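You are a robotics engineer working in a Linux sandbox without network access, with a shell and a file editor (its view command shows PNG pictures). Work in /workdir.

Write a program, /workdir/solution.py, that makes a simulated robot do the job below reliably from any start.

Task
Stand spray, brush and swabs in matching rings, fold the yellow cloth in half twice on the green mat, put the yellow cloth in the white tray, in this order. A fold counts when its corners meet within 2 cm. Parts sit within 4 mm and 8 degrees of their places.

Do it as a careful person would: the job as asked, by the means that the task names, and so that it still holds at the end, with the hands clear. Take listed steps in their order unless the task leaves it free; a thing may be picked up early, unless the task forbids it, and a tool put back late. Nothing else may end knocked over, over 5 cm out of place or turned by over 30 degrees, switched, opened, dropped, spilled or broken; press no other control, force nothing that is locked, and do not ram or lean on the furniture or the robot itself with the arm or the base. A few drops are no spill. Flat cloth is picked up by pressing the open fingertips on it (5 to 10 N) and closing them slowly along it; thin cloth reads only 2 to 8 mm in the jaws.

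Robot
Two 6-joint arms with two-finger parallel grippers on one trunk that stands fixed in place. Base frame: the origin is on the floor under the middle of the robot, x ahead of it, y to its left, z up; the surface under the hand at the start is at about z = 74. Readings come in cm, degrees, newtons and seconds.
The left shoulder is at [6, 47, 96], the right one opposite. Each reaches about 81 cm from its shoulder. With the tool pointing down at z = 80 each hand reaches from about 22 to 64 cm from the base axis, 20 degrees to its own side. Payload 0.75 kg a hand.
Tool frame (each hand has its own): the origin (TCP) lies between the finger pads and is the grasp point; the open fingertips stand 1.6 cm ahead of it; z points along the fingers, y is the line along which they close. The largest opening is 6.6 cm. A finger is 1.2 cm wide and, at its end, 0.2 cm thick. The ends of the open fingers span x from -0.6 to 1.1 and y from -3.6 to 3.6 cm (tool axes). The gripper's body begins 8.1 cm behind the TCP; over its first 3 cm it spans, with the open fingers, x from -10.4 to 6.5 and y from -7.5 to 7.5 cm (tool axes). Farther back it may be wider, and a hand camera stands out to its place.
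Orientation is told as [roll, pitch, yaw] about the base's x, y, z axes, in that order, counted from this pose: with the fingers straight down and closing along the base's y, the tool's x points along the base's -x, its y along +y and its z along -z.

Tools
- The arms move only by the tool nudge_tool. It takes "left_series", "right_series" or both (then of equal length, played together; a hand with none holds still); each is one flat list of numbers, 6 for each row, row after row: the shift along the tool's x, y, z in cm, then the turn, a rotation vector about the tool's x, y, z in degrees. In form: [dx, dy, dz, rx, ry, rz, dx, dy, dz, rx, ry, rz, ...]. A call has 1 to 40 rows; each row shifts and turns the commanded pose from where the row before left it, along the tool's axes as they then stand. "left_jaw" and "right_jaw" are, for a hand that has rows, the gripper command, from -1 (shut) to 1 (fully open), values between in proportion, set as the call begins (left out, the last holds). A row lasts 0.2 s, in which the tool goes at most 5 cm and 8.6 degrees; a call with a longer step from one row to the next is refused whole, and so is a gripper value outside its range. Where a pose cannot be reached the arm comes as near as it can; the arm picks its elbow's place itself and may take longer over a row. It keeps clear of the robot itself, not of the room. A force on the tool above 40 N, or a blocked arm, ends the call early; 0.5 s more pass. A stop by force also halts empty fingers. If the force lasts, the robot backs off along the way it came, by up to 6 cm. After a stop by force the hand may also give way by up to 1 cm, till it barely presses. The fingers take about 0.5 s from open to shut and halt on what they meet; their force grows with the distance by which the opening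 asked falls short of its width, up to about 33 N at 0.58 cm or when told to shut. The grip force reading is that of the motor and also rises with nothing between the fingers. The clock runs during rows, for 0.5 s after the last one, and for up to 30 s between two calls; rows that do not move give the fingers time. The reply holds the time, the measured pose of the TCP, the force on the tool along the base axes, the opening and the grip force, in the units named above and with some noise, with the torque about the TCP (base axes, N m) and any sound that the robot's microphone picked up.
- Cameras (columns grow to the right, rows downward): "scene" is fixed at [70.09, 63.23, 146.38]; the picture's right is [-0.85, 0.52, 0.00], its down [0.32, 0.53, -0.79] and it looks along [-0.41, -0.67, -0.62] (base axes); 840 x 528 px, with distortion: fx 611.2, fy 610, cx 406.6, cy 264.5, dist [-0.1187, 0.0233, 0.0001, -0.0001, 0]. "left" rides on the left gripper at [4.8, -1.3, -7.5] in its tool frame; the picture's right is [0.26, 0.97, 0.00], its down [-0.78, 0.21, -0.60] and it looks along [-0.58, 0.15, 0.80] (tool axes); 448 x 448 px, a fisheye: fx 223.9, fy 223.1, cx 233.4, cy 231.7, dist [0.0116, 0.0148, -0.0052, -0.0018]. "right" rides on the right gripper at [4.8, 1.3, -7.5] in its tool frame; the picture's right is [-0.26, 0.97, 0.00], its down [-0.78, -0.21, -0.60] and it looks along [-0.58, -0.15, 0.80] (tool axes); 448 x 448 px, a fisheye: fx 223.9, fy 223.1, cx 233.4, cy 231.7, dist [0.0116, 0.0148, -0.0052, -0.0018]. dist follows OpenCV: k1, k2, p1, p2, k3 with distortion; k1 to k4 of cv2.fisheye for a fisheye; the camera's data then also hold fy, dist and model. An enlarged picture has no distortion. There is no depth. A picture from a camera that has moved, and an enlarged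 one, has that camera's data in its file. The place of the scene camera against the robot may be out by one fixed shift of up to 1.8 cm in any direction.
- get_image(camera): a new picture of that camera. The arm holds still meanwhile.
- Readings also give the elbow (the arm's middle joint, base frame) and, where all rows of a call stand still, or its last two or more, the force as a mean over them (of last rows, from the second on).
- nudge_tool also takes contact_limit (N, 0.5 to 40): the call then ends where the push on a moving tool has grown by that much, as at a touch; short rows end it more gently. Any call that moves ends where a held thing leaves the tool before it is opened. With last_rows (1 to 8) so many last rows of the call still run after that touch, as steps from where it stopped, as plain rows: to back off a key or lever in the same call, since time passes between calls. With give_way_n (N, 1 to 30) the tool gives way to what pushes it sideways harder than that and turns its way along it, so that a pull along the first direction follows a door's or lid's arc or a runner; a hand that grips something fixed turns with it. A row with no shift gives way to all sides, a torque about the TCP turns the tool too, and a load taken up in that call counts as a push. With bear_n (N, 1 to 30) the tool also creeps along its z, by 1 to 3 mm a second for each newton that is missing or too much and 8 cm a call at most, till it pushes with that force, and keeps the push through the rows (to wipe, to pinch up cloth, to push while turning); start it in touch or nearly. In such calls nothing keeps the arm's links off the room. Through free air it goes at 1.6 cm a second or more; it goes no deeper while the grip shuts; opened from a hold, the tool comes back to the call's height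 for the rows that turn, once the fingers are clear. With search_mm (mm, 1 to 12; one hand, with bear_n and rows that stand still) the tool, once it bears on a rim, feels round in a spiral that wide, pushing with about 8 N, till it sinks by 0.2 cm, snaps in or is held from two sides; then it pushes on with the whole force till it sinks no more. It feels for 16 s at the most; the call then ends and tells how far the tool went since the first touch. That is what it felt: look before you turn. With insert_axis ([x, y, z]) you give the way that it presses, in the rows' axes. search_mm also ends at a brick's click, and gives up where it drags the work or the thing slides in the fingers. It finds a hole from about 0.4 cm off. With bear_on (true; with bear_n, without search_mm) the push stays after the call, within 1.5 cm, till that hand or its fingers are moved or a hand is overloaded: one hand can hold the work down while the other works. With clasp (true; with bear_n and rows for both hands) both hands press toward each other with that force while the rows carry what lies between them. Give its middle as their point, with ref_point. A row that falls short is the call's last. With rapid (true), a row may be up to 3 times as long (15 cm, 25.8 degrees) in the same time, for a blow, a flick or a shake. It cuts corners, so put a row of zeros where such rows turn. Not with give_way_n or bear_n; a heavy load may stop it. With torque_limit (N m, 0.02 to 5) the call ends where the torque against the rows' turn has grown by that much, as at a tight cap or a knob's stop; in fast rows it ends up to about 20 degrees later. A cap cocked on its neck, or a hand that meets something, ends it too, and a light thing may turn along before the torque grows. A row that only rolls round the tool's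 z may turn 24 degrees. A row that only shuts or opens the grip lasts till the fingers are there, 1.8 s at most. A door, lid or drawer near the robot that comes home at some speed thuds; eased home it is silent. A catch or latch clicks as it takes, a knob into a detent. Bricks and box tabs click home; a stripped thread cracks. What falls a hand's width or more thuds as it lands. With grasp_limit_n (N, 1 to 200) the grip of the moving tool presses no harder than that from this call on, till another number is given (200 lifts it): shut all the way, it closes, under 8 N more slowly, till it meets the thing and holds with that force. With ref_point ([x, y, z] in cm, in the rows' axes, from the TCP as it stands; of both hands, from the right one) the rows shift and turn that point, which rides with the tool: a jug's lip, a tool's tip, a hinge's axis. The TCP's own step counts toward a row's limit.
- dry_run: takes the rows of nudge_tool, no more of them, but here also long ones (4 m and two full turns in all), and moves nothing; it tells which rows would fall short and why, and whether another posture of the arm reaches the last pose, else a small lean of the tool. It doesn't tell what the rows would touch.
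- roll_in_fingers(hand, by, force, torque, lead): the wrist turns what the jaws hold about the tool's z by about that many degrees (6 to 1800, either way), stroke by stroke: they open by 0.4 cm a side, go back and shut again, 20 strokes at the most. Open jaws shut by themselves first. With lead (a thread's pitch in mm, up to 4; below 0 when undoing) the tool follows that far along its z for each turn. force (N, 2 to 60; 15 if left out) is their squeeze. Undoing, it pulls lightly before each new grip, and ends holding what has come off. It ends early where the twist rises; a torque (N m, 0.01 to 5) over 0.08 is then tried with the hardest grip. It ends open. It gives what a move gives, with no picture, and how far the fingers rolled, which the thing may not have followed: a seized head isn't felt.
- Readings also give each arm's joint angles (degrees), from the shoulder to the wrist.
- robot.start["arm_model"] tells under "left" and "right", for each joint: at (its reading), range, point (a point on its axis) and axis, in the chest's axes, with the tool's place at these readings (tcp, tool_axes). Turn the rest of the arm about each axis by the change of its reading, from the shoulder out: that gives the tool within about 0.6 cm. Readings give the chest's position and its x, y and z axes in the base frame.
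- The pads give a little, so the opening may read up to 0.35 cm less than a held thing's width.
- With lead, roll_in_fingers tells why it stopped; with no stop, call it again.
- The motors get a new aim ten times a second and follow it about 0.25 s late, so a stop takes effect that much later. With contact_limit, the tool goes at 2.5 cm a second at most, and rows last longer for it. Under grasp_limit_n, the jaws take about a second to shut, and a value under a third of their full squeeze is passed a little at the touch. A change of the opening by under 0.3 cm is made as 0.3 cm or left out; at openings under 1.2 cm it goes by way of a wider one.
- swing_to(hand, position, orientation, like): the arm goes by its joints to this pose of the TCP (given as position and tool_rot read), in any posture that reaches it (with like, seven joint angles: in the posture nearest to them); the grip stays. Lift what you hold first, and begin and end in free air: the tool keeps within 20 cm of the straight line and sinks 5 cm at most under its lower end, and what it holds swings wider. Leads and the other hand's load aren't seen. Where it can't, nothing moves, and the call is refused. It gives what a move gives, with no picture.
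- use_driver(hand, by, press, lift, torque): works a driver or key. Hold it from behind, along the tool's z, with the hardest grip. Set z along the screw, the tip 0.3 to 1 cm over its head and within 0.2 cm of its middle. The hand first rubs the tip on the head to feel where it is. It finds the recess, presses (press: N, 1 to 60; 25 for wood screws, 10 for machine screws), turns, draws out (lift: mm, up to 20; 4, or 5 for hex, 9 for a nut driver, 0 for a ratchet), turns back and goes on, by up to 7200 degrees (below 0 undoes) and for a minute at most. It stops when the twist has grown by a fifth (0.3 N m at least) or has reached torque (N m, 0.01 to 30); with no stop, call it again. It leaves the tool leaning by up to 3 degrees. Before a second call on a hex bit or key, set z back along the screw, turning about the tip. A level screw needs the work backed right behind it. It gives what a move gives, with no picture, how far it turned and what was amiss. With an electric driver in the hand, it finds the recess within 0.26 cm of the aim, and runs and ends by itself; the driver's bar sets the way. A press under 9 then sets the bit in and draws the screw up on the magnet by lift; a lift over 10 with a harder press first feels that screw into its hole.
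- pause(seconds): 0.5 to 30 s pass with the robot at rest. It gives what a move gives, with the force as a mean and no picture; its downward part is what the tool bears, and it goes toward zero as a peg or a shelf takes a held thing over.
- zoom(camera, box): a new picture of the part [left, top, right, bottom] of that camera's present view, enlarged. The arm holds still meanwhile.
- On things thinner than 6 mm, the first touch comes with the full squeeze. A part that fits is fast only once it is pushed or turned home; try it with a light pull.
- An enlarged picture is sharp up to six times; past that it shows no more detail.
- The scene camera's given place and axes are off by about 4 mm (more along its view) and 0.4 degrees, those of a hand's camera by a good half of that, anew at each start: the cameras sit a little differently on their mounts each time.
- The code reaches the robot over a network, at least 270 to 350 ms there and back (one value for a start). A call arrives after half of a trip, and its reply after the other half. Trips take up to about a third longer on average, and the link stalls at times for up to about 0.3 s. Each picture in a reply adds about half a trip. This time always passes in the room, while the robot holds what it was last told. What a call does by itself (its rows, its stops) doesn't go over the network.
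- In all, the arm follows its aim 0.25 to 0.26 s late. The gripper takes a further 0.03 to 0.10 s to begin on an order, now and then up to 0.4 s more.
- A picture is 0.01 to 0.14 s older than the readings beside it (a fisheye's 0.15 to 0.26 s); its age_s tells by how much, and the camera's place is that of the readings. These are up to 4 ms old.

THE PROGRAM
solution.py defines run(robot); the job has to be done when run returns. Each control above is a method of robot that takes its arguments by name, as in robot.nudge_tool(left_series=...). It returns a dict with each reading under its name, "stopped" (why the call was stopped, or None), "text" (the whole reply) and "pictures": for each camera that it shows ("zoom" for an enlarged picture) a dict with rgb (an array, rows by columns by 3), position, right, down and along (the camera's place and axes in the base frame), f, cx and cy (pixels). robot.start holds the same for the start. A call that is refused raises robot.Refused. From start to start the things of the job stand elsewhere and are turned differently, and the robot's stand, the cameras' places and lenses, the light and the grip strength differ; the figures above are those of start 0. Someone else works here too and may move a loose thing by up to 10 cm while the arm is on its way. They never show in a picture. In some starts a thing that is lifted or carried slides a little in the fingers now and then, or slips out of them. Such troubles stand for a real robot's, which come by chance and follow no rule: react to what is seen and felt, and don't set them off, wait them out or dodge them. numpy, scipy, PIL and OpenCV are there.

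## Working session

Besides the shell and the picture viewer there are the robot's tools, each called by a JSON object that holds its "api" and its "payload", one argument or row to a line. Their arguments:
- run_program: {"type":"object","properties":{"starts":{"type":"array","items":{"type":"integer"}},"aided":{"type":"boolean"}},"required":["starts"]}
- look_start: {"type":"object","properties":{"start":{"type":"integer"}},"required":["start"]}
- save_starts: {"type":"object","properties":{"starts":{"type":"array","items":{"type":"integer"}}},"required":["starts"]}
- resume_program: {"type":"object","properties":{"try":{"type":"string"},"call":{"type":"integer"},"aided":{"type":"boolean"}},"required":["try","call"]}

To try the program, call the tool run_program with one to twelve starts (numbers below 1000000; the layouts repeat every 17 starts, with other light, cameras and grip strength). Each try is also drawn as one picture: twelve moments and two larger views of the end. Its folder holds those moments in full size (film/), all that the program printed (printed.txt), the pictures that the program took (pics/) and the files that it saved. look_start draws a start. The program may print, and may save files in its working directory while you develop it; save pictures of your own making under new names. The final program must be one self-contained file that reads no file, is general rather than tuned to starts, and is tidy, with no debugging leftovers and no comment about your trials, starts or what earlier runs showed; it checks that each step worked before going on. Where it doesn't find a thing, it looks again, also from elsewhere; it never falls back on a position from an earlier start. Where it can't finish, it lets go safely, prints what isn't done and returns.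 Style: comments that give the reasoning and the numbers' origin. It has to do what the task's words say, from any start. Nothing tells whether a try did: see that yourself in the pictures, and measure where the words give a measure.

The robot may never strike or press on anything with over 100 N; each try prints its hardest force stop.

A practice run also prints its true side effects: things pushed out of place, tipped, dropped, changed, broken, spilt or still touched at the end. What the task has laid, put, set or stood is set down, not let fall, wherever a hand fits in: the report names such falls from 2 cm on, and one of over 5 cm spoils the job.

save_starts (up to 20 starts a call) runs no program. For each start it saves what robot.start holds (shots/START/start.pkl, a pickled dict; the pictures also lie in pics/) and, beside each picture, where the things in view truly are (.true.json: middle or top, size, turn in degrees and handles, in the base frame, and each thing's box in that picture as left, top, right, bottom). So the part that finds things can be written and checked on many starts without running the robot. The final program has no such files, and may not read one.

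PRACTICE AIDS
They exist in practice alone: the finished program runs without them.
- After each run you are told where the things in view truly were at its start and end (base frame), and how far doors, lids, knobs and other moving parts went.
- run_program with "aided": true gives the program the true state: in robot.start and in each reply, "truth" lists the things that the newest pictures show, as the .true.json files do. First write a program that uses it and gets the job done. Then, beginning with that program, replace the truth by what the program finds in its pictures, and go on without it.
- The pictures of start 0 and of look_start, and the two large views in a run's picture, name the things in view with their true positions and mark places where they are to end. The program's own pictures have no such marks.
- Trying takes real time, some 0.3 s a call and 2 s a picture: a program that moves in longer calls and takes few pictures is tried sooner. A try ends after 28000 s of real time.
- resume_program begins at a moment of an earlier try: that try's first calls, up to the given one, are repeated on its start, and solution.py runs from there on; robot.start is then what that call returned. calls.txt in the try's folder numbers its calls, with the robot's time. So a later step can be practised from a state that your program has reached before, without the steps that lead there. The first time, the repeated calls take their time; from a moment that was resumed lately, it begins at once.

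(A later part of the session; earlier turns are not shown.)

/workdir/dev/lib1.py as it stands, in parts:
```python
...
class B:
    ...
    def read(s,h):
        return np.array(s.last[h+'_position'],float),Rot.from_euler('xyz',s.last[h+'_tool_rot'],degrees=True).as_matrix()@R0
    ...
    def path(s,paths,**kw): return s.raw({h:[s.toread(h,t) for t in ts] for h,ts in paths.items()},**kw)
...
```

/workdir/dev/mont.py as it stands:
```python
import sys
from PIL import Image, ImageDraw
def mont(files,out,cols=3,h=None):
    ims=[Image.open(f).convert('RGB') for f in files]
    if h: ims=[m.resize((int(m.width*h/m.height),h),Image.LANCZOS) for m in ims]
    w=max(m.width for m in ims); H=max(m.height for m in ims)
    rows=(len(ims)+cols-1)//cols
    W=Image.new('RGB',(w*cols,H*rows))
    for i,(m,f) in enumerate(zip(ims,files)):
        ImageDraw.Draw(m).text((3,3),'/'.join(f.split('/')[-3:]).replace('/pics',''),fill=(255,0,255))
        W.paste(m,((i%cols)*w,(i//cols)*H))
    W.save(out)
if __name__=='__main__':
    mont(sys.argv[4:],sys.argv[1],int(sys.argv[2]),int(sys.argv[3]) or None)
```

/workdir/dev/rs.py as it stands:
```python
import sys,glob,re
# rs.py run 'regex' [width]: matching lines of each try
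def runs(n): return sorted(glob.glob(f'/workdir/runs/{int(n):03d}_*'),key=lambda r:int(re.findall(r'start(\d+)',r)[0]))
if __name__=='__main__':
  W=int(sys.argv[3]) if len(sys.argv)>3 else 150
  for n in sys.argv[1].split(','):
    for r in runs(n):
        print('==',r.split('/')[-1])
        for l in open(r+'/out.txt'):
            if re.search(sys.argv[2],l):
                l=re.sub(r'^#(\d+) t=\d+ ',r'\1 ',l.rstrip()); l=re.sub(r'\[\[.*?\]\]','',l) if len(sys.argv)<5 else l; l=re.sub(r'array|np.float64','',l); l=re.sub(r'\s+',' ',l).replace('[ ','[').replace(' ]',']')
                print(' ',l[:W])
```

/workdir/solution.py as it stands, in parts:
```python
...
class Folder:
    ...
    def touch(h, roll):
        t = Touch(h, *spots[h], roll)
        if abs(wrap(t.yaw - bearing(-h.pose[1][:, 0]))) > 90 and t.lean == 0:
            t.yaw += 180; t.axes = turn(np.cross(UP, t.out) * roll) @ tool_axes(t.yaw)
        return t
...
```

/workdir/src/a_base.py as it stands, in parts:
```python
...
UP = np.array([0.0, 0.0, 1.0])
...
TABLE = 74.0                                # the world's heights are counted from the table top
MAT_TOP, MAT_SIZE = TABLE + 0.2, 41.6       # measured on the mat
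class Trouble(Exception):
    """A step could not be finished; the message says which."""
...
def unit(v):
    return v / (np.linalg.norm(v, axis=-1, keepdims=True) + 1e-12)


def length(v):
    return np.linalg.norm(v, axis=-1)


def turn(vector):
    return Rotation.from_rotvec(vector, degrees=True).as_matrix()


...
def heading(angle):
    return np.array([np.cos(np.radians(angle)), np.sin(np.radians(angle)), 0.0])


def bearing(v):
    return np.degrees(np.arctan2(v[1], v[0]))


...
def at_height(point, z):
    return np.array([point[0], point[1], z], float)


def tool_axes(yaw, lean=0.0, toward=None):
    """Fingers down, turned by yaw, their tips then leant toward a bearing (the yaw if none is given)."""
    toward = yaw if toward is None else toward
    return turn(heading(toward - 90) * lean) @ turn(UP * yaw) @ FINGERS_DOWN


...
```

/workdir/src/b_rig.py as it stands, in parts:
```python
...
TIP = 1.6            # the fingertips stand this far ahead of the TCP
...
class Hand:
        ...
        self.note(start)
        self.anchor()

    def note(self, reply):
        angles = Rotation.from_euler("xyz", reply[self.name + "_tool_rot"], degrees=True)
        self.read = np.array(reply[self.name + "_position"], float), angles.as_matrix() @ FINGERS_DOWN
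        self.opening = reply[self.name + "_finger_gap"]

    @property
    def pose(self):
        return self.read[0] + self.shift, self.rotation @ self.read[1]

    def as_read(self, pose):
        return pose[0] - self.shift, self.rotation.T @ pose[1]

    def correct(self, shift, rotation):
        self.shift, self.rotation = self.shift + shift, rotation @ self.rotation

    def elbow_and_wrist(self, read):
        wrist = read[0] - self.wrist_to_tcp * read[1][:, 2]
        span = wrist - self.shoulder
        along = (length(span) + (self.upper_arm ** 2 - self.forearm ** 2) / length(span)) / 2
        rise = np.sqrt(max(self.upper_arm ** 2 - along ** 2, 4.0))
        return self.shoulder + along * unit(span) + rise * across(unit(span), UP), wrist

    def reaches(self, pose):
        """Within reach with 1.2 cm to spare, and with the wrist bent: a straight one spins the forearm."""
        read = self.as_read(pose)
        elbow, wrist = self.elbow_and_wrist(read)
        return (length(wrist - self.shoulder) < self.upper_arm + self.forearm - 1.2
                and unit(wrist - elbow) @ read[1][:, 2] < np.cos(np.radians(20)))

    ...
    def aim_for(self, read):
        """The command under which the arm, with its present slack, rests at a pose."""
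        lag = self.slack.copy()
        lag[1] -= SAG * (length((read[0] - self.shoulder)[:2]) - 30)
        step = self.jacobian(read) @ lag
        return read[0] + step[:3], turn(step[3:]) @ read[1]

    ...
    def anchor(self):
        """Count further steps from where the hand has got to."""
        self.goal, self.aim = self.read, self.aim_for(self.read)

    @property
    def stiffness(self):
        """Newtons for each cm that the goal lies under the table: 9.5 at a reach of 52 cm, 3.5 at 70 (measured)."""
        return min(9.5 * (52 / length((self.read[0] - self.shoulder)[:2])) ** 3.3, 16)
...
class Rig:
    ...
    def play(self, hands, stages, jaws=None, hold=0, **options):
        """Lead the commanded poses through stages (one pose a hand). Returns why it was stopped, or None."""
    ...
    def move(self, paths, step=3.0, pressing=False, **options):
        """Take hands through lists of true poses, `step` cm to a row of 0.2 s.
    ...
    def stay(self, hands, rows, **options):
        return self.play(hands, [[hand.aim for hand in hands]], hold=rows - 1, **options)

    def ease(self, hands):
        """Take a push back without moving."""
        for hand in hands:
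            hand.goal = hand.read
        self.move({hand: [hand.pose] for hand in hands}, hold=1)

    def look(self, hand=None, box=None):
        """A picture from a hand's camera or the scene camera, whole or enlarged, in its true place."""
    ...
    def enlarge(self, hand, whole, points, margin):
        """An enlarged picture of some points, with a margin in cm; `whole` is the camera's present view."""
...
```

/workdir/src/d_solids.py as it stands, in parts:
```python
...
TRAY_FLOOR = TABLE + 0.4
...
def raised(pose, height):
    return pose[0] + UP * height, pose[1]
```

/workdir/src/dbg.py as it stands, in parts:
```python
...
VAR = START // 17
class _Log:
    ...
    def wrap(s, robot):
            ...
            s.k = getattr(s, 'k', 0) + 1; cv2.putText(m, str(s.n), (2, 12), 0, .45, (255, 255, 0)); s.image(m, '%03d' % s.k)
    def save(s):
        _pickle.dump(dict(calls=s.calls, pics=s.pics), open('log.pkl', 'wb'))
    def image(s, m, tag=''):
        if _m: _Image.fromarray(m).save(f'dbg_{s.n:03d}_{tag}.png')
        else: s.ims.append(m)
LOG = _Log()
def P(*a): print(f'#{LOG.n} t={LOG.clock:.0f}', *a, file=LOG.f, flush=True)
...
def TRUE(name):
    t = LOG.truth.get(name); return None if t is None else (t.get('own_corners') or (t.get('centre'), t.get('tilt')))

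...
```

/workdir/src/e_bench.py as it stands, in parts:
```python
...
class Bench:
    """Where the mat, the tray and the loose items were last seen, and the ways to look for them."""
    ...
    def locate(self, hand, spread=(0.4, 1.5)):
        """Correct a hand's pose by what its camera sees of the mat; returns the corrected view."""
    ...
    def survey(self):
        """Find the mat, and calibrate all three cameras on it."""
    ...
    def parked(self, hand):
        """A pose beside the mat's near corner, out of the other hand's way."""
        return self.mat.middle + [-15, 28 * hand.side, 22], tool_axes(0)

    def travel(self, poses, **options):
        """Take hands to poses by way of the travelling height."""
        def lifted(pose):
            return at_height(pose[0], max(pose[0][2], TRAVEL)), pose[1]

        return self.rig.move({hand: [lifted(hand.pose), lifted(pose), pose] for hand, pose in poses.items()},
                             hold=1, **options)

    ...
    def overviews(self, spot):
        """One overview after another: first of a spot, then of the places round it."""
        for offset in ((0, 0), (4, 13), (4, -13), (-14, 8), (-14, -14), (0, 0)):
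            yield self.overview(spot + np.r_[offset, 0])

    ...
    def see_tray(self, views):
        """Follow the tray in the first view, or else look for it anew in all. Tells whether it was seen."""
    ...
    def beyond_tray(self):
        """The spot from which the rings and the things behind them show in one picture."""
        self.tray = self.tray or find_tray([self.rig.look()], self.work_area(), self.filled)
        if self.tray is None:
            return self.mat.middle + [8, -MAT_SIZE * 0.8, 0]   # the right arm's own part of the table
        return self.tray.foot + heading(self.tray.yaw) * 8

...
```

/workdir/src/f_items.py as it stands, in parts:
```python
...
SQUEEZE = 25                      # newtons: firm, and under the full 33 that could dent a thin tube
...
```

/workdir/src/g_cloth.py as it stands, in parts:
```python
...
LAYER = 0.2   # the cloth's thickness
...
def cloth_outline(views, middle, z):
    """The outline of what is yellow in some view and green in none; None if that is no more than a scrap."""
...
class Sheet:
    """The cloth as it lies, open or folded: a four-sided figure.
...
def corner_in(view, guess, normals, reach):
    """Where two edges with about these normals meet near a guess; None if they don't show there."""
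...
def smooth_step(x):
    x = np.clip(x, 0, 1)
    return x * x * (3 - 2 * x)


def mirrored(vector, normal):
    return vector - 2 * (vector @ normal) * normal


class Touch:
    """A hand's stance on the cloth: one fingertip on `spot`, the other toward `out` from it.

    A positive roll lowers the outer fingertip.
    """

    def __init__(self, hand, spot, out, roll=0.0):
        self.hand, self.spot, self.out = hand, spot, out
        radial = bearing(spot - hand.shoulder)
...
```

View /tmp/a.png

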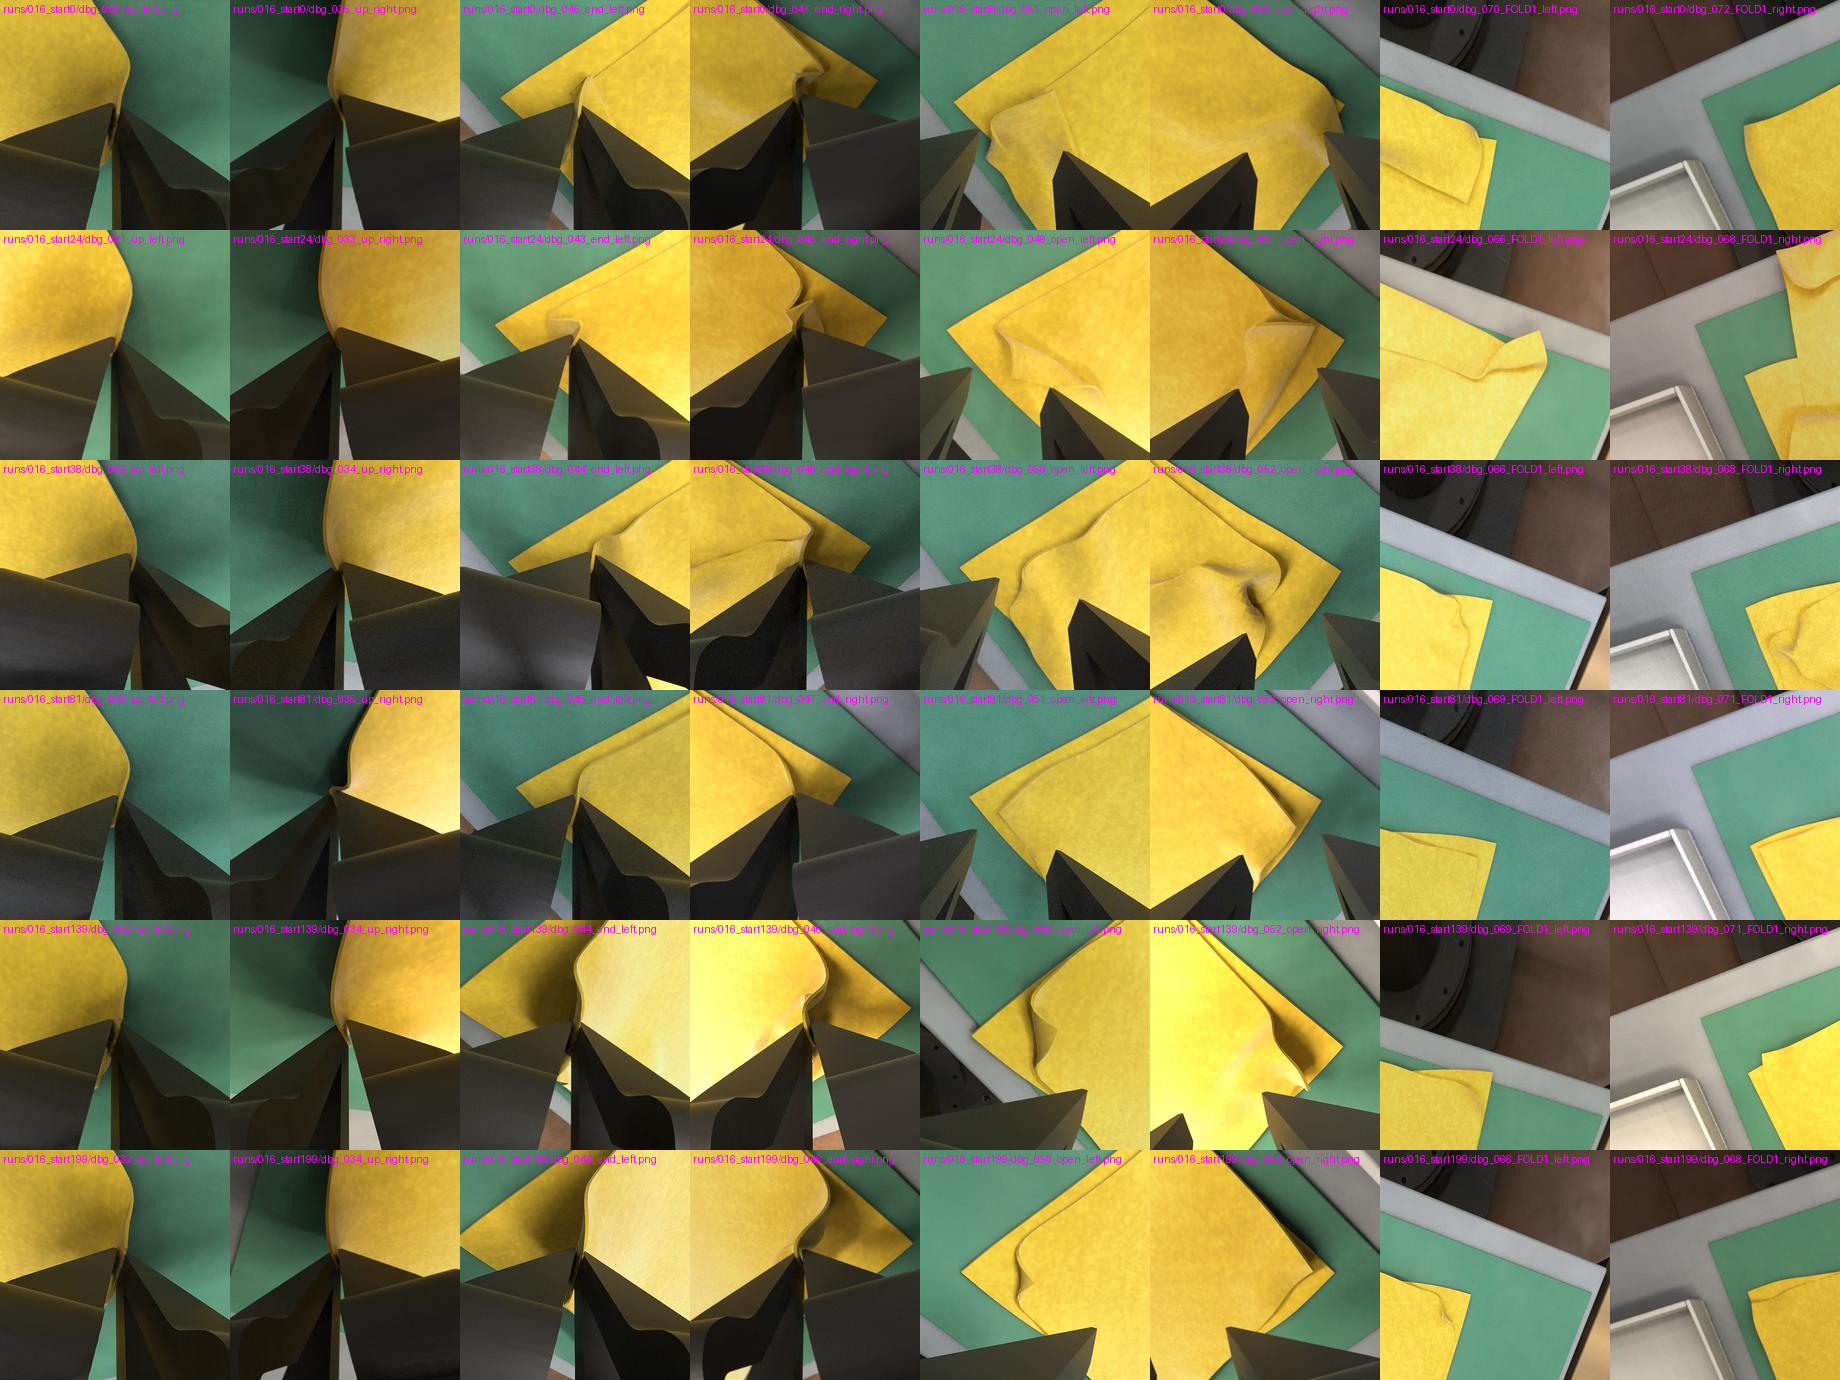

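```bash
cd /workdir; python3 dev/rs.py 16 'text' 220 | sed 's/out of reach, approached as far as the arm can//' | tail -32; python3 dev/mont.py /tmp/a.png 3 420 runs/016_start199/film/*{07,08}* runs/016_start139/film/*07* ; ls runs/016_start199/film
```

```text
== 016_start87
== 016_start112
== 016_start134
  21 text: None ['right hand : row 10 (row 10: the arm is stretched; short by 0.3 cm and 0.0 degrees)']
== 016_start139
  42 text: None ["left hand : row 5 (row 5: the arm would meet the robot's body; short by 0.8 cm and 0.0 degrees)"]
== 016_start162
  48 text: None ["left hand : row 2 (row 2: the arm would meet the robot's body; short by 0.5 cm and 0.0 degrees)"]
  54 text: None ["left hand : row 1 (row 1: the arm can't take that pose from this posture; short by 1.0 cm and 6.0 degrees)"]
  55 text: None ["left hand : row 1 (row 1: the arm can't take that pose from this posture; short by 0.6 cm and 5.0 degrees)"]
  57 text: None ["left hand : row 2 (row 2: the arm would meet the robot's body; short by 0.7 cm and 6.0 degrees)"]
  58 text: None ["left hand : row 2 (row 2: the arm can't take that pose from this posture; short by 0.4 cm and 5.0 degrees)"]
  59 text: None ["left hand : row 3 (row 3: the arm would meet the robot's body; short by 0.6 cm and 0.0 degrees)"]
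  60 text: None ["left hand : row 1 (row 1: the arm would meet the robot's body; short by 0.6 cm and 0.0 degrees)"]
  61 text: None ["left hand : row 1 (row 1: the arm would meet the robot's body; short by 0.6 cm and 6.0 degrees)"]
  62 text: None ["left hand : row 1 (row 1: the arm can't take that pose from this posture; short by 2.0 cm and 0.0 degrees)"]
== 016_start175
  41 text: None ["right hand : row 5 (row 5: the arm can't take that pose from this posture; short by 0.5 cm and 0.0 degrees)"]
  52 text: None ["left hand : row 1 (row 1: the arm can't take that pose from this posture; short by 0.5 cm and 1.0 degrees)"]
  53 text: None ["left hand : row 1 (row 1: the arm can't take that pose from this posture; short by 1.1 cm and 4.0 degrees)"]
  55 text: None ["left hand : row 1 (row 1: the arm can't take that pose from this posture; short by 1.5 cm and 3.0 degrees)"]
  57 text: None ['right hand : row 3 (row 3: joint 6 at its end (1 is at the shoulder); short by 0.6 cm and 0.0 degrees)']
  58 text: None ['right hand : row 3 (row 3: joint 6 at its end (1 is at the shoulder); short by 0.6 cm and 0.0 degrees)']
== 016_start199
  20 text: None ['left hand : row 10 (row 10: the arm is stretched; short by 0.6 cm and 1.0 degrees)']
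  42 text: None ["left hand : row 4 (row 4: the arm can't take that pose from this posture; short by 0.5 cm and 0.0 degrees)"]
  53 text: None ['left hand : row 3 (row 3: joint 6 at its end (1 is at the shoulder); short by 0.9 cm and 3.0 degrees)']
  54 text: None ['left hand : row 1 (row 1: joint 6 at its end (1 is at the shoulder); short by 1.0 cm and 1.0 degrees)']
  55 text: None ['left hand : row 2 (row 2: joint 6 at its end (1 is at the shoulder); short by 0.6 cm and 0.0 degrees)']
  57 text: None ['left hand : row 10 (row 10: joint 6 at its end (1 is at the shoulder); short by 0.6 cm and 1.0 degrees)']
  58 text: None ['left hand : row 4 (row 4: joint 6 at its end (1 is at the shoulder); short by 0.7 cm and 1.0 degrees)']
  59 text: None ['right hand : row 1 (row 1: joint 6 at its end (1 is at the shoulder); short by 0.7 cm and 0.0 degrees)']
00_0s.png
01_6s.png
02_14s.png
03_24s.png
04_32s.png
05_44s.png
06_57s.png
07_70s.png
08_83s.png
09_91s.png
10_103s.png
11_108s.png
```

```bash
cd /workdir; grep -n "locate" runs/016_start81/out.txt | cut -c1-80 | sed -n 11,14p; ls runs/016_start81/pics/*.png | tr '\n' ' ' | sed 's#runs/016_start81/pics/##g' | cut -c1-900; cat runs/016_start81/calls.txt | sed -n 36,48p | cut -c1-100
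```

```text
38:#41 t=53 locate left [ 0.37 -0.16 -0.19] [-0.46 -0.55 -0.87] 130
39:#42 t=53 locate right [-0.01 -0.4  -0.08] [-0.72  0.24 -0.37] 147
49:#65 t=83 locate left [-0.26  0.01 -0.11] [0.41 0.47 0.66] 279
50:#66 t=83 locate right [ 0.13  0.32 -0.39] [ 0.35 -0.39  0.17] 224
000_left.png 000_right.png 000_scene.png 001_scene.png 003_left.png 004_right.png 007_left.png 008_right.png 009_scene.png 011_left.png 012_right.png 021_left.png 022_right.png 023_scene.png 025_left.png 027_right.png 038_left.png 039_zoom.png 040_right.png 041_zoom.png 044_scene.png 045_left.png 046_right.png 048_left.png 049_right.png 052_left.png 053_zoom.png 054_right.png 055_zoom.png 059_left.png 060_zoom.png 061_right.png 062_zoom.png 078_left.png 079_right.png 080_scene.png 081_left.png 082_zoom.png 083_right.png 084_zoom.png 086_left.png 088_right.png 094_scene.png 
36 48.1 s nudge_tool
37 48.4 s get_image
38 48.9 s get_image
39 49.3 s get_image
40 52.7 s nudge_tool
41 53.1 s get_image
42 53.5 s get_image
43 56.4 s nudge_tool
44 56.6 s get_image
45 57.1 s zoom
46 57.6 s get_image
47 58.1 s zoom
48 59.8 s nudge_tool
```

```bash
cd /workdir; python3 dev/mont.py /tmp/a.png 4 448 runs/016_start81/pics/{045_left,046_right,048_left,049_right,025_left,027_right,052_left,054_right}.png
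```

```text
(no output)
```

View /tmp/a.png

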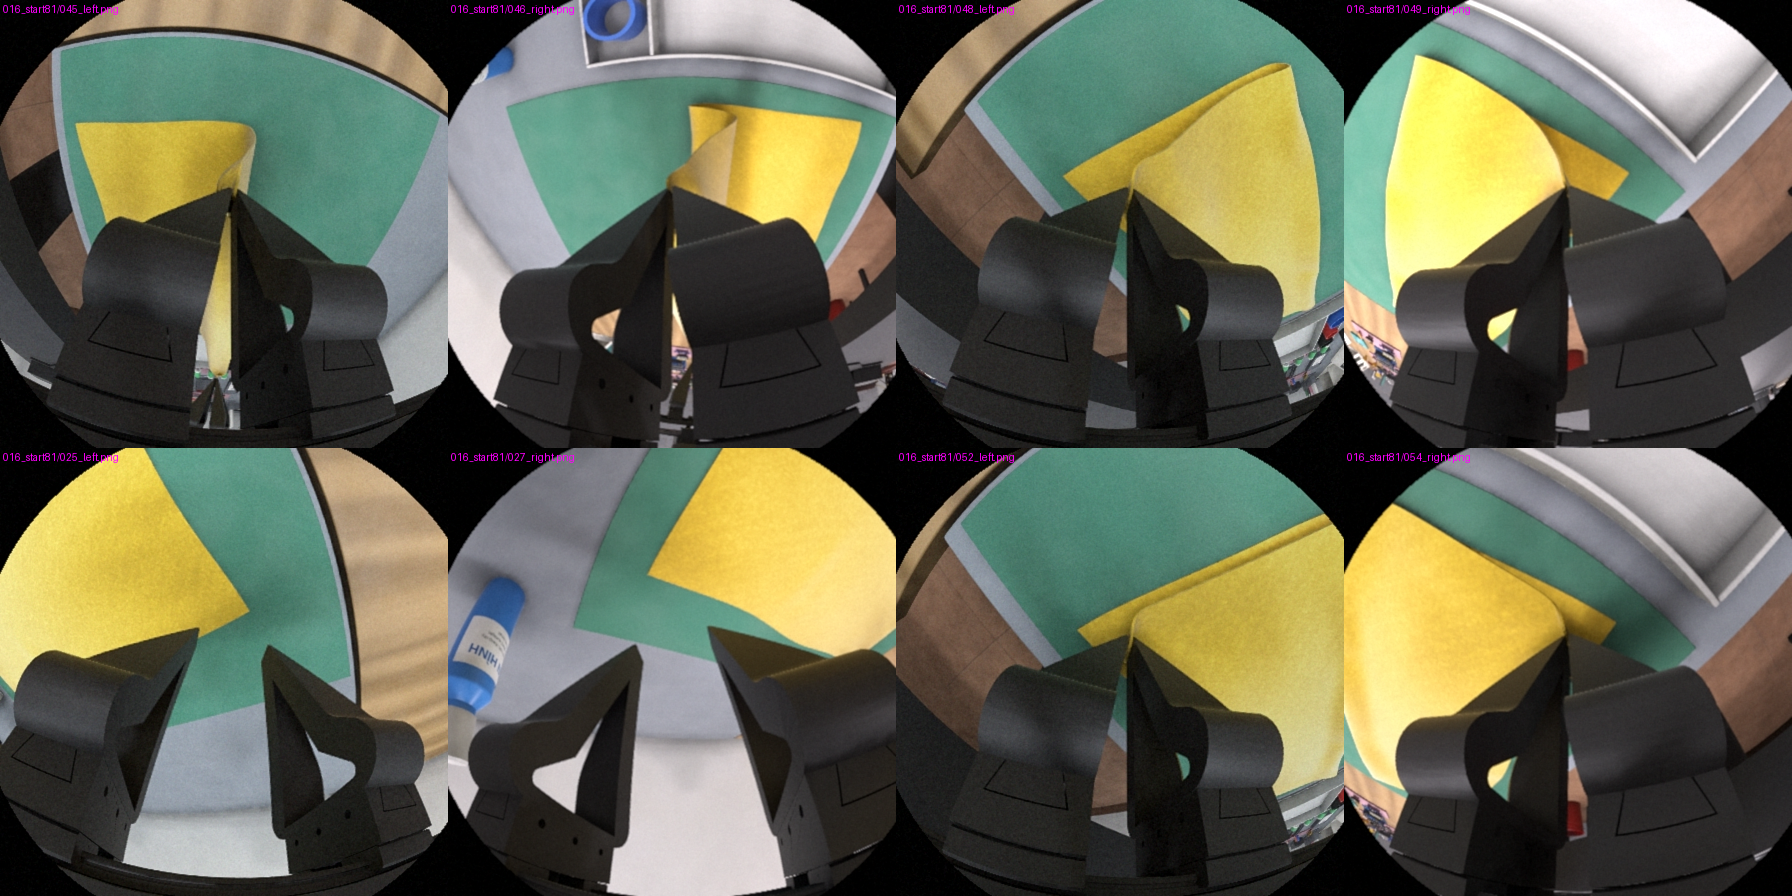

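```bash
cd /workdir; python3 dev/mont.py /tmp/a.png 4 448 $(for s in 0 24 81 85 109 151 170 194; do ls runs/015_start$s/pics/*_right.png | tail -1; done)
```

```text
(no output)
```

View /tmp/a.png

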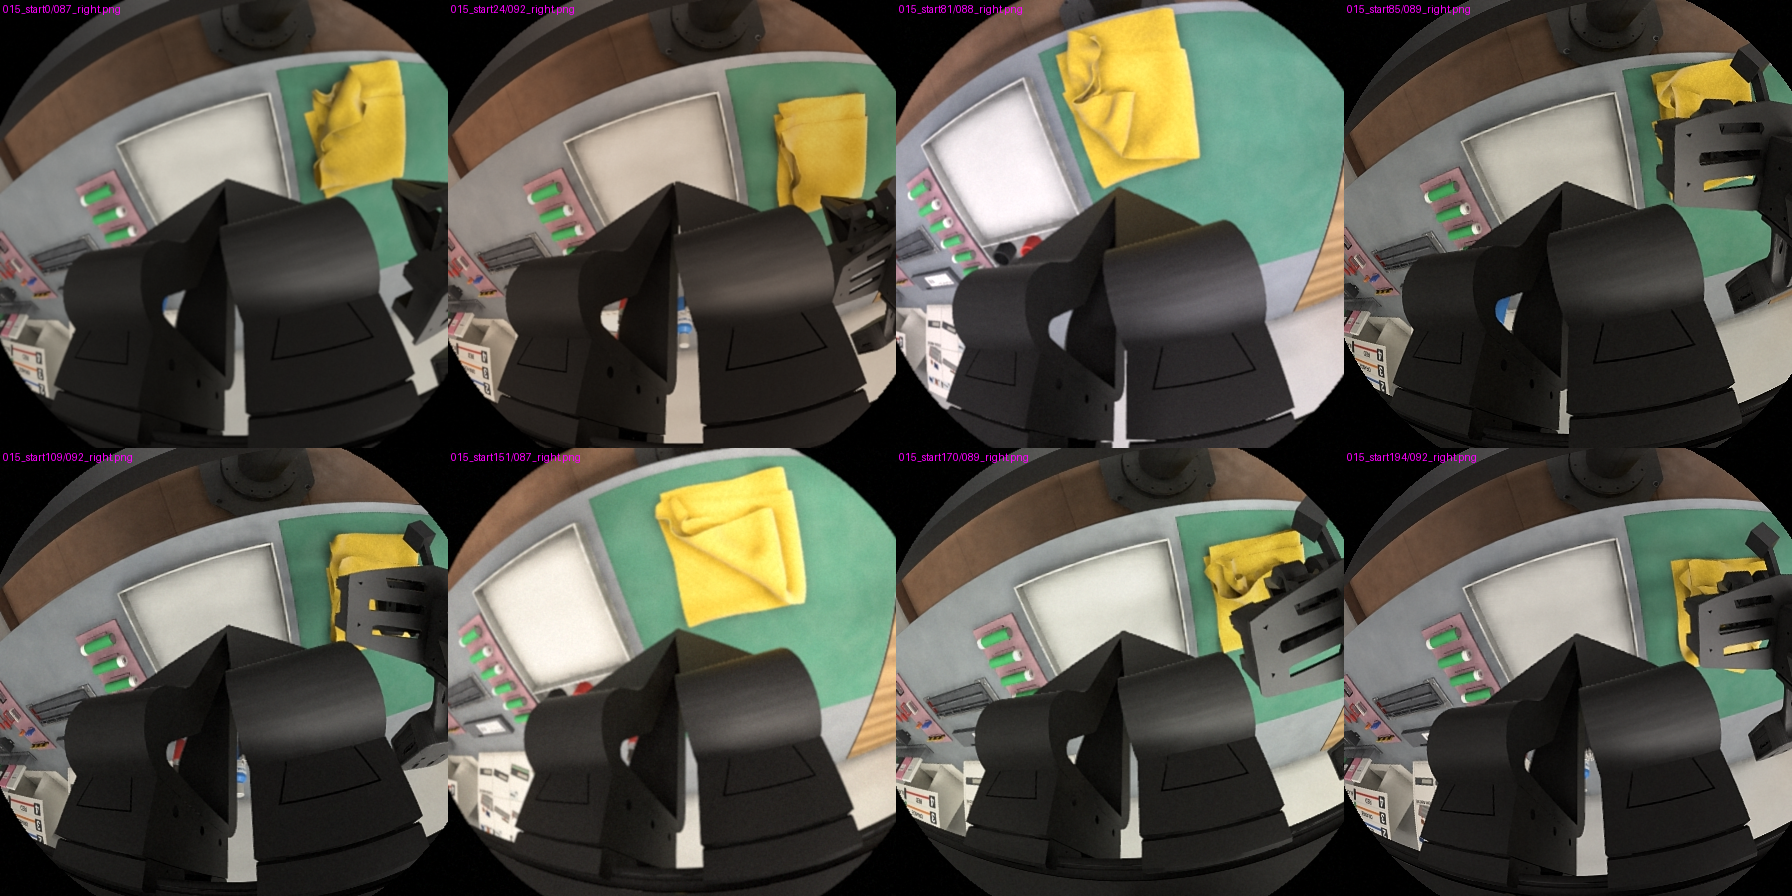

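```bash
cd /workdir/src && python3 - <<'E'
s=open('b_rig.py').read()
s=s.replace('''    def ease(self''','''    def push(self, shifts, rows, **options):
        """Shift the commands of hands that touch something, so that they keep their push."""
        self.play(list(shifts), [[(hand.aim[0] + shift * (k + 1) / rows, hand.aim[1]) for hand, shift in shifts.items()]
                                 for k in range(rows)], **options)

    def ease(self''')
s=s.replace('''    @property
    def stiffness(self):
        """Newtons for each cm that the goal lies under the table: 9.5 at a reach of 52 cm, 3.5 at 70 (measured)."""
        return min(9.5 * (52 / length((self.read[0] - self.shoulder)[:2])) ** 3.3, 16)
''','').replace('''self.aim_for(self.read)

\n\n''','''self.aim_for(self.read)
\n\n''')
open('b_rig.py','w').write(s)
s=open('g_cloth.py').read()
i=s.index('class Touch:')
s=s[:i]+'''def level(vector):
    return at_height(vector, 0)


class Touch:
    """A hand's stance on the cloth: one fingertip on `spot`, the other toward `out` from it.

    A positive roll lowers the outer fingertip.
    """

    def __init__(self, hand, spot, out, roll=0.0, lean=0):
        self.hand, self.spot, self.out = hand, spot, out
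        radial = bearing(spot - hand.shoulder)
        self.yaw = min((bearing(out) + 90, bearing(out) - 90), key=lambda yaw: abs(wrap(yaw - radial)))
        # Both tips must touch, so the tool may lean only in the plane of its pads: as little as reach allows.
        for self.lean in range(lean, 47, 2):
            self.axes = turn(np.cross(UP, out) * roll) @ tool_axes(self.yaw, self.lean)
            self.tip = np.array([min(0.06 * self.lean, 0.6), 0, TIP])   # leaning, a tip stands on its corner
            self.reachable = all(hand.reaches(self.over(height, 4)) for height in (-1, 5))
            if self.reachable:
                break

    def pose(self, point, axes):
        return point - axes @ self.tip, axes

    def over(self, height, opening=0.0):
        return self.pose(self.spot + self.out * opening / 2 + UP * height, self.axes)

    @property
    def point(self):
        """The middle between the fingertips."""
        return self.hand.pose[0] + self.hand.pose[1] @ self.tip

    def bearing_down(self, force):
        """The options of a call that presses straight down, however the tool leans."""
        return {"bear_n": force, "insert_axis": (-UP @ self.hand.pose[1]).round(3).tolist()}


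class Folder:
    def __init__(self, bench):
        self.bench, self.rig = bench, bench.rig

    def see(self, layers):
        """The cloth from both hands, shut and well above it, and from the scene camera."""
        bench, rig = self.bench, self.rig
        bench.travel({hand: (bench.mat.middle + [-11, 15 * hand.side, 20], tool_axes(0)) for hand in rig.hands},
                     jaws={hand: 0 for hand in rig.hands}, step=4.0)
        views = [bench.locate(hand) for hand in rig.hands] + [rig.look()]
        outline = cloth_outline(views, bench.mat.middle, MAT_TOP + layers * LAYER)
        if outline is None:
            raise Trouble("the yellow cloth was not found")
        sheet = Sheet(outline)
        P('sheet', sheet.corners[:, :2].round(1).tolist(), np.round(sheet.size, 1), TRUE('yellow cloth'))  # dbg
        return sheet

    def hover(self, touches, height, opening=0.0):
        """Bring hands over their spots, and let their cameras tell where they truly are."""
        self.bench.travel({touch.hand: touch.over(height, opening) for touch in touches},
                          jaws={touch.hand: opening for touch in touches})
        return [self.bench.locate(touch.hand) for touch in touches]

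    def press(self, touch, force, opening=0.0):
        """Set the fingertips down. Where they stop tells the hand's height better than its camera did."""
        hand = touch.hand
        self.rig.move({hand: [touch.over(1.5, opening), touch.over(-0.2, opening)]}, step=0.6, pressing=True)
        P('  near', hand.name, touch.point - touch.spot - touch.out * opening / 2)  # dbg
        self.rig.stay([hand], 7, **touch.bearing_down(force))
        P('  touch', hand.name, touch.point - touch.spot - touch.out * opening / 2, LOG.calls[-1][hand.name]['F'])  # dbg
        hand.correct(UP * (touch.spot[2] - 0.1 - touch.point[2]), np.eye(3))   # the cloth gives by 1 mm
        touch.spot = at_height(touch.point - touch.out * opening / 2, touch.spot[2])

    def work_jaws(self, touch, openings, force):
        """Open or shut by small steps while the hand follows, so that the inner finger stays put."""
        for opening in openings:
            self.rig.push({touch.hand: level(touch.spot + touch.out * opening / 2 - touch.point)}, 2,
                          jaws={touch.hand: opening}, grasp_limit_n=SQUEEZE, **touch.bearing_down(force))
            P('  jaws', touch.hand.name, touch.hand.opening, touch.point - touch.spot - touch.out * touch.hand.opening / 2, LOG.calls[-1][touch.hand.name]['F'])  # dbg

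    def lift(self, touch, height):
        """Pressing has crept the command down by an unknown length, so it is taken back until the tips rise."""
        hand = touch.hand
        for _ in range(5):
            hand.goal = hand.read
            self.rig.move({hand: [raised(hand.pose, max(height, 1.0))]}, step=1.0)
            if touch.point[2] > touch.spot[2] + height / 3:
                break

    def drag(self, touch, shift, force=3):
        self.press(touch, force)
        goal = touch.spot + shift
        for _ in range(4):
            left = level(goal - touch.point)
            if length(left) < 0.2:
                break
            self.rig.push({touch.hand: left}, int(length(left) / 0.8) + 1, **touch.bearing_down(force))
            P('  dragged', touch.hand.name, touch.point - goal, LOG.calls[-1][touch.hand.name]['F'])  # dbg
        self.lift(touch, 3)


'''
open('g_cloth.py','w').write(s)
E
cat > x_fold.py <<'E'
def CLOTH(rig, tag, hands=(), pts=None, m=4):
    for h in hands:
        v = rig.look(h); z = rig.enlarge(h, v, [h.pose[0] + h.pose[1][:, 2] * 1.3] if pts is None else [pts[h]], m); LOG.image(z.rgb, tag.strip() + '_' + h.name); LOG.keep(tag.strip() + '_' + h.name, v, z)
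    if not hands: rig.look()
    c = np.array(TRUE('yellow cloth')); t = LOG.truth['yellow cloth']
    P(tag, c.tolist(), 'top', t['top_z'], 'dL', (c[3] - c[0]).round(1), 'dR', (c[2] - c[1]).round(1), 'dB', (c[0] - c[1]).round(1), 'max %.1f' % max(length(a - b) for a in c for b in c))
    return c

def pinch(F, hand, corner, normals, out, d, layers, lean=0, roll=3):
    rig = F.rig; w = d + 1.2
    for attempt in range(3):
        t = Touch(hand, at_height(corner - out * d, MAT_TOP + 0.15), out, roll + 1.5 * attempt, lean)
        def aim(view, reach):
            c = corner_in(view, corner, normals, reach) if normals else None
            P('  corner', None if c is None else c - corner)
            return corner if c is None else c
        corner = aim(F.hover([t], 5, w)[0], 1.5); t.spot = at_height(corner - out * d, t.spot[2])
        rig.move({hand: [t.over(2.2, w)]}, step=1.5, hold=1)
        corner = aim(rig.look(hand), 0.8); t.spot = at_height(corner - out * d, t.spot[2])
        F.press(t, 7, w)
        corner = aim(rig.look(hand), 0.8); t.inset = level(t.spot - corner)
        F.work_jaws(t, list(np.arange(w - 1, 1.2, -1)) + [0], 7)
        rig.stay([hand], 2, jaws={hand: 0})
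        P('PINCHED', hand.name, attempt, t.lean, hand.opening, 'inset err', t.inset + out * d, 'drift', t.point - t.spot)
        if hand.opening > 0.11 * layers:
            F.lift(t, 1); return t
        rig.stay([hand], 2, jaws={hand: 2}); F.lift(t, 3)
    raise Trouble('no pinch')

def arc_path(touch, end, across_fold, H, lean1):
    start = touch.point
    twist = -2 * wrap(bearing(touch.out) - bearing(across_fold))
    lean0 = heading(touch.yaw) * touch.lean
    poses = []
    for s in np.linspace(0, 1, 25)[1:]:
        f = (1 - np.cos(np.pi * s)) / 2
        point = start + f * (end - start) + UP * H * (4 * f * (1 - f)) ** 0.7
        lean = lean0 + f * (lean1 - lean0); radial = unit(level(point - touch.hand.shoulder))
        for extra in range(0, 60, 1):
            l = lean + radial * extra
            pose = touch.pose(point, tool_axes(touch.yaw + twist * smooth_step((s - 0.1) / 0.7), length(l), bearing(l)))
            if length(touch.hand.elbow_and_wrist(touch.hand.as_read(pose))[1] - touch.hand.shoulder) < 59.0: break
        poses.append(pose)
    return poses

def lay(F, ts, targets, normals, across_fold, layers, leans, V, tag):
    rig, bench, hands = F.rig, F.bench, [t.hand for t in ts]; targets = list(targets)
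    starts = [t.point for t in ts]
    def ends(): return [at_height(c + mirrored(t.inset, across_fold), MAT_TOP + layers * LAYER + 0.2) for c, t in zip(targets, ts)]
    e0 = ends(); paths = [arc_path(t, e, across_fold, V['H'], l) for t, e, l in zip(ts, e0, leans)]
    def part(a, b): return {t.hand: [(p[0] + e - f, p[1]) for p in path[a:b]] for t, path, e, f in zip(ts, paths, ends(), e0)}
    for a, b, reach in ((0, 13, 2.0), (13, 20, 1.0)):
        rig.move(part(a, b), step=2.0, hold=1)
        for k, h in enumerate(hands):
            c = corner_in(bench.locate(h), at_height(targets[k], MAT_TOP + layers * LAYER / 2), normals[k], reach)
            P('  bottom', h.name, None if c is None else c - targets[k], h.opening)
            if c is not None: targets[k] = c
        rig.look()
    rig.move(part(20, 24), step=0.8, hold=1)
    P('  at', *[t.point - e for t, e in zip(ts, ends())])
    CLOTH(rig, '  end' + tag)
    outward = [mirrored(t.out, across_fold) for t in ts]
    rig.move({t.hand: [(t.hand.pose[0] + o * 0.6 + UP * 0.4, t.hand.pose[1])] for t, o in zip(ts, outward)}, step=0.5, hold=1, jaws={h: 2.2 for h in hands})
    rig.move({h: [raised(h.pose, 4)] for h in hands}, step=1.0)
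    CLOTH(rig, '  open' + tag, hands, dict(zip(hands, ends())))
    return targets, ends(), outward

def iron(F, hand, spot, out, L, V):
    t = Touch(hand, spot, out, V['iroll'])
    F.hover([t], 4)
    F.press(t, 4)
    F.work_jaws(t, np.arange(1.3, L + 0.1, 0.9), 4)
    F.lift(t, 3)

def run(robot):
    robot = LOG.wrap(robot)
    try:
        V = dict(phi=48, d=(2.2, 1.8, 2.6)[VAR % 3], d2=(2.5, 3.2)[VAR // 3 % 2], H=11.5, iroll=(-2.5, -1)[VAR // 6 % 2], tr=('spine', 'open', 'corner')[VAR // 2 % 3]); P(V)
        bench = Bench(robot); bench.survey(); rig = bench.rig; mat = bench.mat
        F = Folder(bench); sheet = F.see(1); hands = rig.hands; L, R = hands
        away, left = heading(mat.yaw), heading(mat.yaw + 90)
        middle = mat.middle - away * 3.3 + left * np.clip(3.5 - mat.middle[1], -2.5, 3.8) + UP * LAYER
        ts, goals = [], []
        for hand, k in zip(hands, (0, 1)):
            spot = sheet.corners[k] + 3 * (sheet.away - hand.side * sheet.left)
            ts.append(Touch(hand, spot, left * hand.side)); goals.append(middle + (sheet.size[0] + sheet.size[1] - 13) / 4 * (-away + hand.side * left))
        F.hover(ts, 4)
        rig.move({t.hand: [t.over(1.5), t.over(-0.2)] for t in ts}, step=0.6, pressing=True); rig.stay(hands, 7, bear_n=4)
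        for _ in range(3):
            lefts = {t.hand: level(g - t.point) for t, g in zip(ts, goals)}; far = max(map(length, lefts.values()))
            if far > 0.4: rig.push(lefts, int(far / 0.8) + 1, bear_n=4)
        for h in hands: h.goal = h.read
        rig.move({h: [raised(h.pose, 4)] for h in hands}, step=1.0)
        sheet = F.see(1); P('off', sheet.middle - middle, bearing(sheet.away))
        ts = [pinch(F, h, sheet.corners[k], sheet.normals[k], heading(bearing(sheet.away) + h.side * V['phi']), V['d'], 1) for h, k in ((R, 2), (L, 3))][::-1]
        bottoms, ends, outward = lay(F, ts, sheet.corners[:2], sheet.normals[:2], sheet.away, 2, [np.zeros(3)] * 2, V, '1')
        for h, e, o in zip(hands, ends, outward): iron(F, h, at_height(e - o * 1.5, MAT_TOP + 2 * LAYER), o, V['d'] + 2.8, V)
        c = CLOTH(rig, 'FOLD1', hands, dict(zip(hands, bottoms)))
        for h, b, o, e in zip(hands, bottoms, outward, (c[3] - c[0], c[2] - c[1])):
            if length(e[:2]) > 0.7:
                t = Touch(h, at_height(b + e - o * 1.8, MAT_TOP + 2 * LAYER), o); F.hover([t], 4); F.drag(t, -level(e))
        c = CLOTH(rig, 'FIXED1', hands, dict(zip(hands, bottoms)))
        sheet = F.see(2); a = bearing(sheet.away)
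        tR = pinch(F, R, sheet.corners[0], sheet.normals[0], heading(a + 132), V['d2'], 2, lean=42) if not bench.travel({L: (mat.middle + [0, 24, 18], tool_axes(-45))}) else None
        tL = pinch(F, L, sheet.corners[3], sheet.normals[3], heading(a + 50), V['d2'], 2)
        bottoms, ends, outward = lay(F, [tL, tR], [sheet.corners[2], sheet.corners[1]], [sheet.normals[2], sheet.normals[1]], sheet.left, 4, [np.zeros(3), heading(10) * 30], V, '2')
        bench.travel({L: bench.parked(L)}, step=4.0)
        for e, o in zip(ends, outward): iron(F, R, at_height(e - o * 1.5, MAT_TOP + 4 * LAYER), o, V['d2'] + 2.8, V)
        sheet = F.see(4)
        CLOTH(rig, 'FOLD2', [R], {R: sheet.middle}, 11)
        bench.travel({L: bench.parked(L)}, step=4.0)
        for views in bench.overviews(bench.beyond_tray()):
            if bench.see_tray(views): break
        tray = bench.tray; a = bearing(sheet.away); cs = sheet.corners
        rim, out, normals = dict(spine=((cs[0] + cs[3]) / 2, sheet.left, None), open=((cs[1] + cs[2]) / 2, -sheet.left, None), corner=(cs[1], heading(a - 135), sheet.normals[1]))[V['tr']]
        span = 2 * length(level(rim - sheet.middle)); d = 3.2
        t = pinch(F, R, rim, normals, out, d, 4); hang = span - d
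        yaw = wrap(tray.yaw - a); out = turn(UP * yaw) @ out
        end = at_height(tray.well + out * (span / 2 - d), TRAY_FLOOR + 0.9); start = end - out * (hang + 1.0)
        axes = turn(UP * yaw) @ t.axes; high = TABLE + hang + 6
        rig.move({R: [t.pose(at_height(t.point, high), t.axes), t.pose(at_height(start, high), axes)]}, step=1.5, hold=1)
        v = rig.look(); LOG.image(rig.enlarge(None, v, [start + UP * 8], 14).rgb, 'hang'); P('hang', R.opening, TRUE('yellow cloth'))
        th = np.radians(np.linspace(90, 0, 13)); pts = [start + out * (hang + 1) * np.cos(x) ** 1.33 + UP * hang * np.sin(x) ** 1.33 for x in th]
        rig.move({R: [t.pose(p, axes) for p in pts]}, step=1.2, hold=1)
        CLOTH(rig, '  laid')
        rig.move({R: [(R.pose[0] + out * 0.5 + UP * 0.3, R.pose[1])]}, step=0.5, hold=1, jaws={R: 2.6})
        rig.move({R: [raised(R.pose, 5), (at_height(tray.well, TABLE + 20), tool_axes(0))]}, step=1.5, jaws={R: 2.6})
        CLOTH(rig, 'TRAY', [R], {R: tray.well}, 12)
    except Exception as e:
        import traceback; P('TROUBLE', traceback.format_exc()[-700:])
    finally:
        LOG.save()
E
python3 - <<'E'
s=open('dbg.py').read()
s=s.replace("    def save(s):","""    def keep(s, tag, *views, **extra):
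        if _m: _pickle.dump(dict(views=[{k: v for k, v in w.__dict__.items() if k != 'smooth'} for w in views], truth=s.truth.get('yellow cloth'), **extra), open(f'keep_{s.n:03d}_{tag}.pkl', 'wb'))
    def save(s):""")
open('dbg.py','w').write(s)
E
./mk.sh b_rig.py c_mat.py d_solids.py e_bench.py f_items.py g_cloth.py x_fold.py; python3 -c "print([17*v+l for v,l in enumerate([0,7,4,13,2,15,3,9,5,0,7,4])])"
```

```text
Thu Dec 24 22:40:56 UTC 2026
[0, 24, 38, 64, 70, 100, 105, 128, 141, 153, 177, 191]
```

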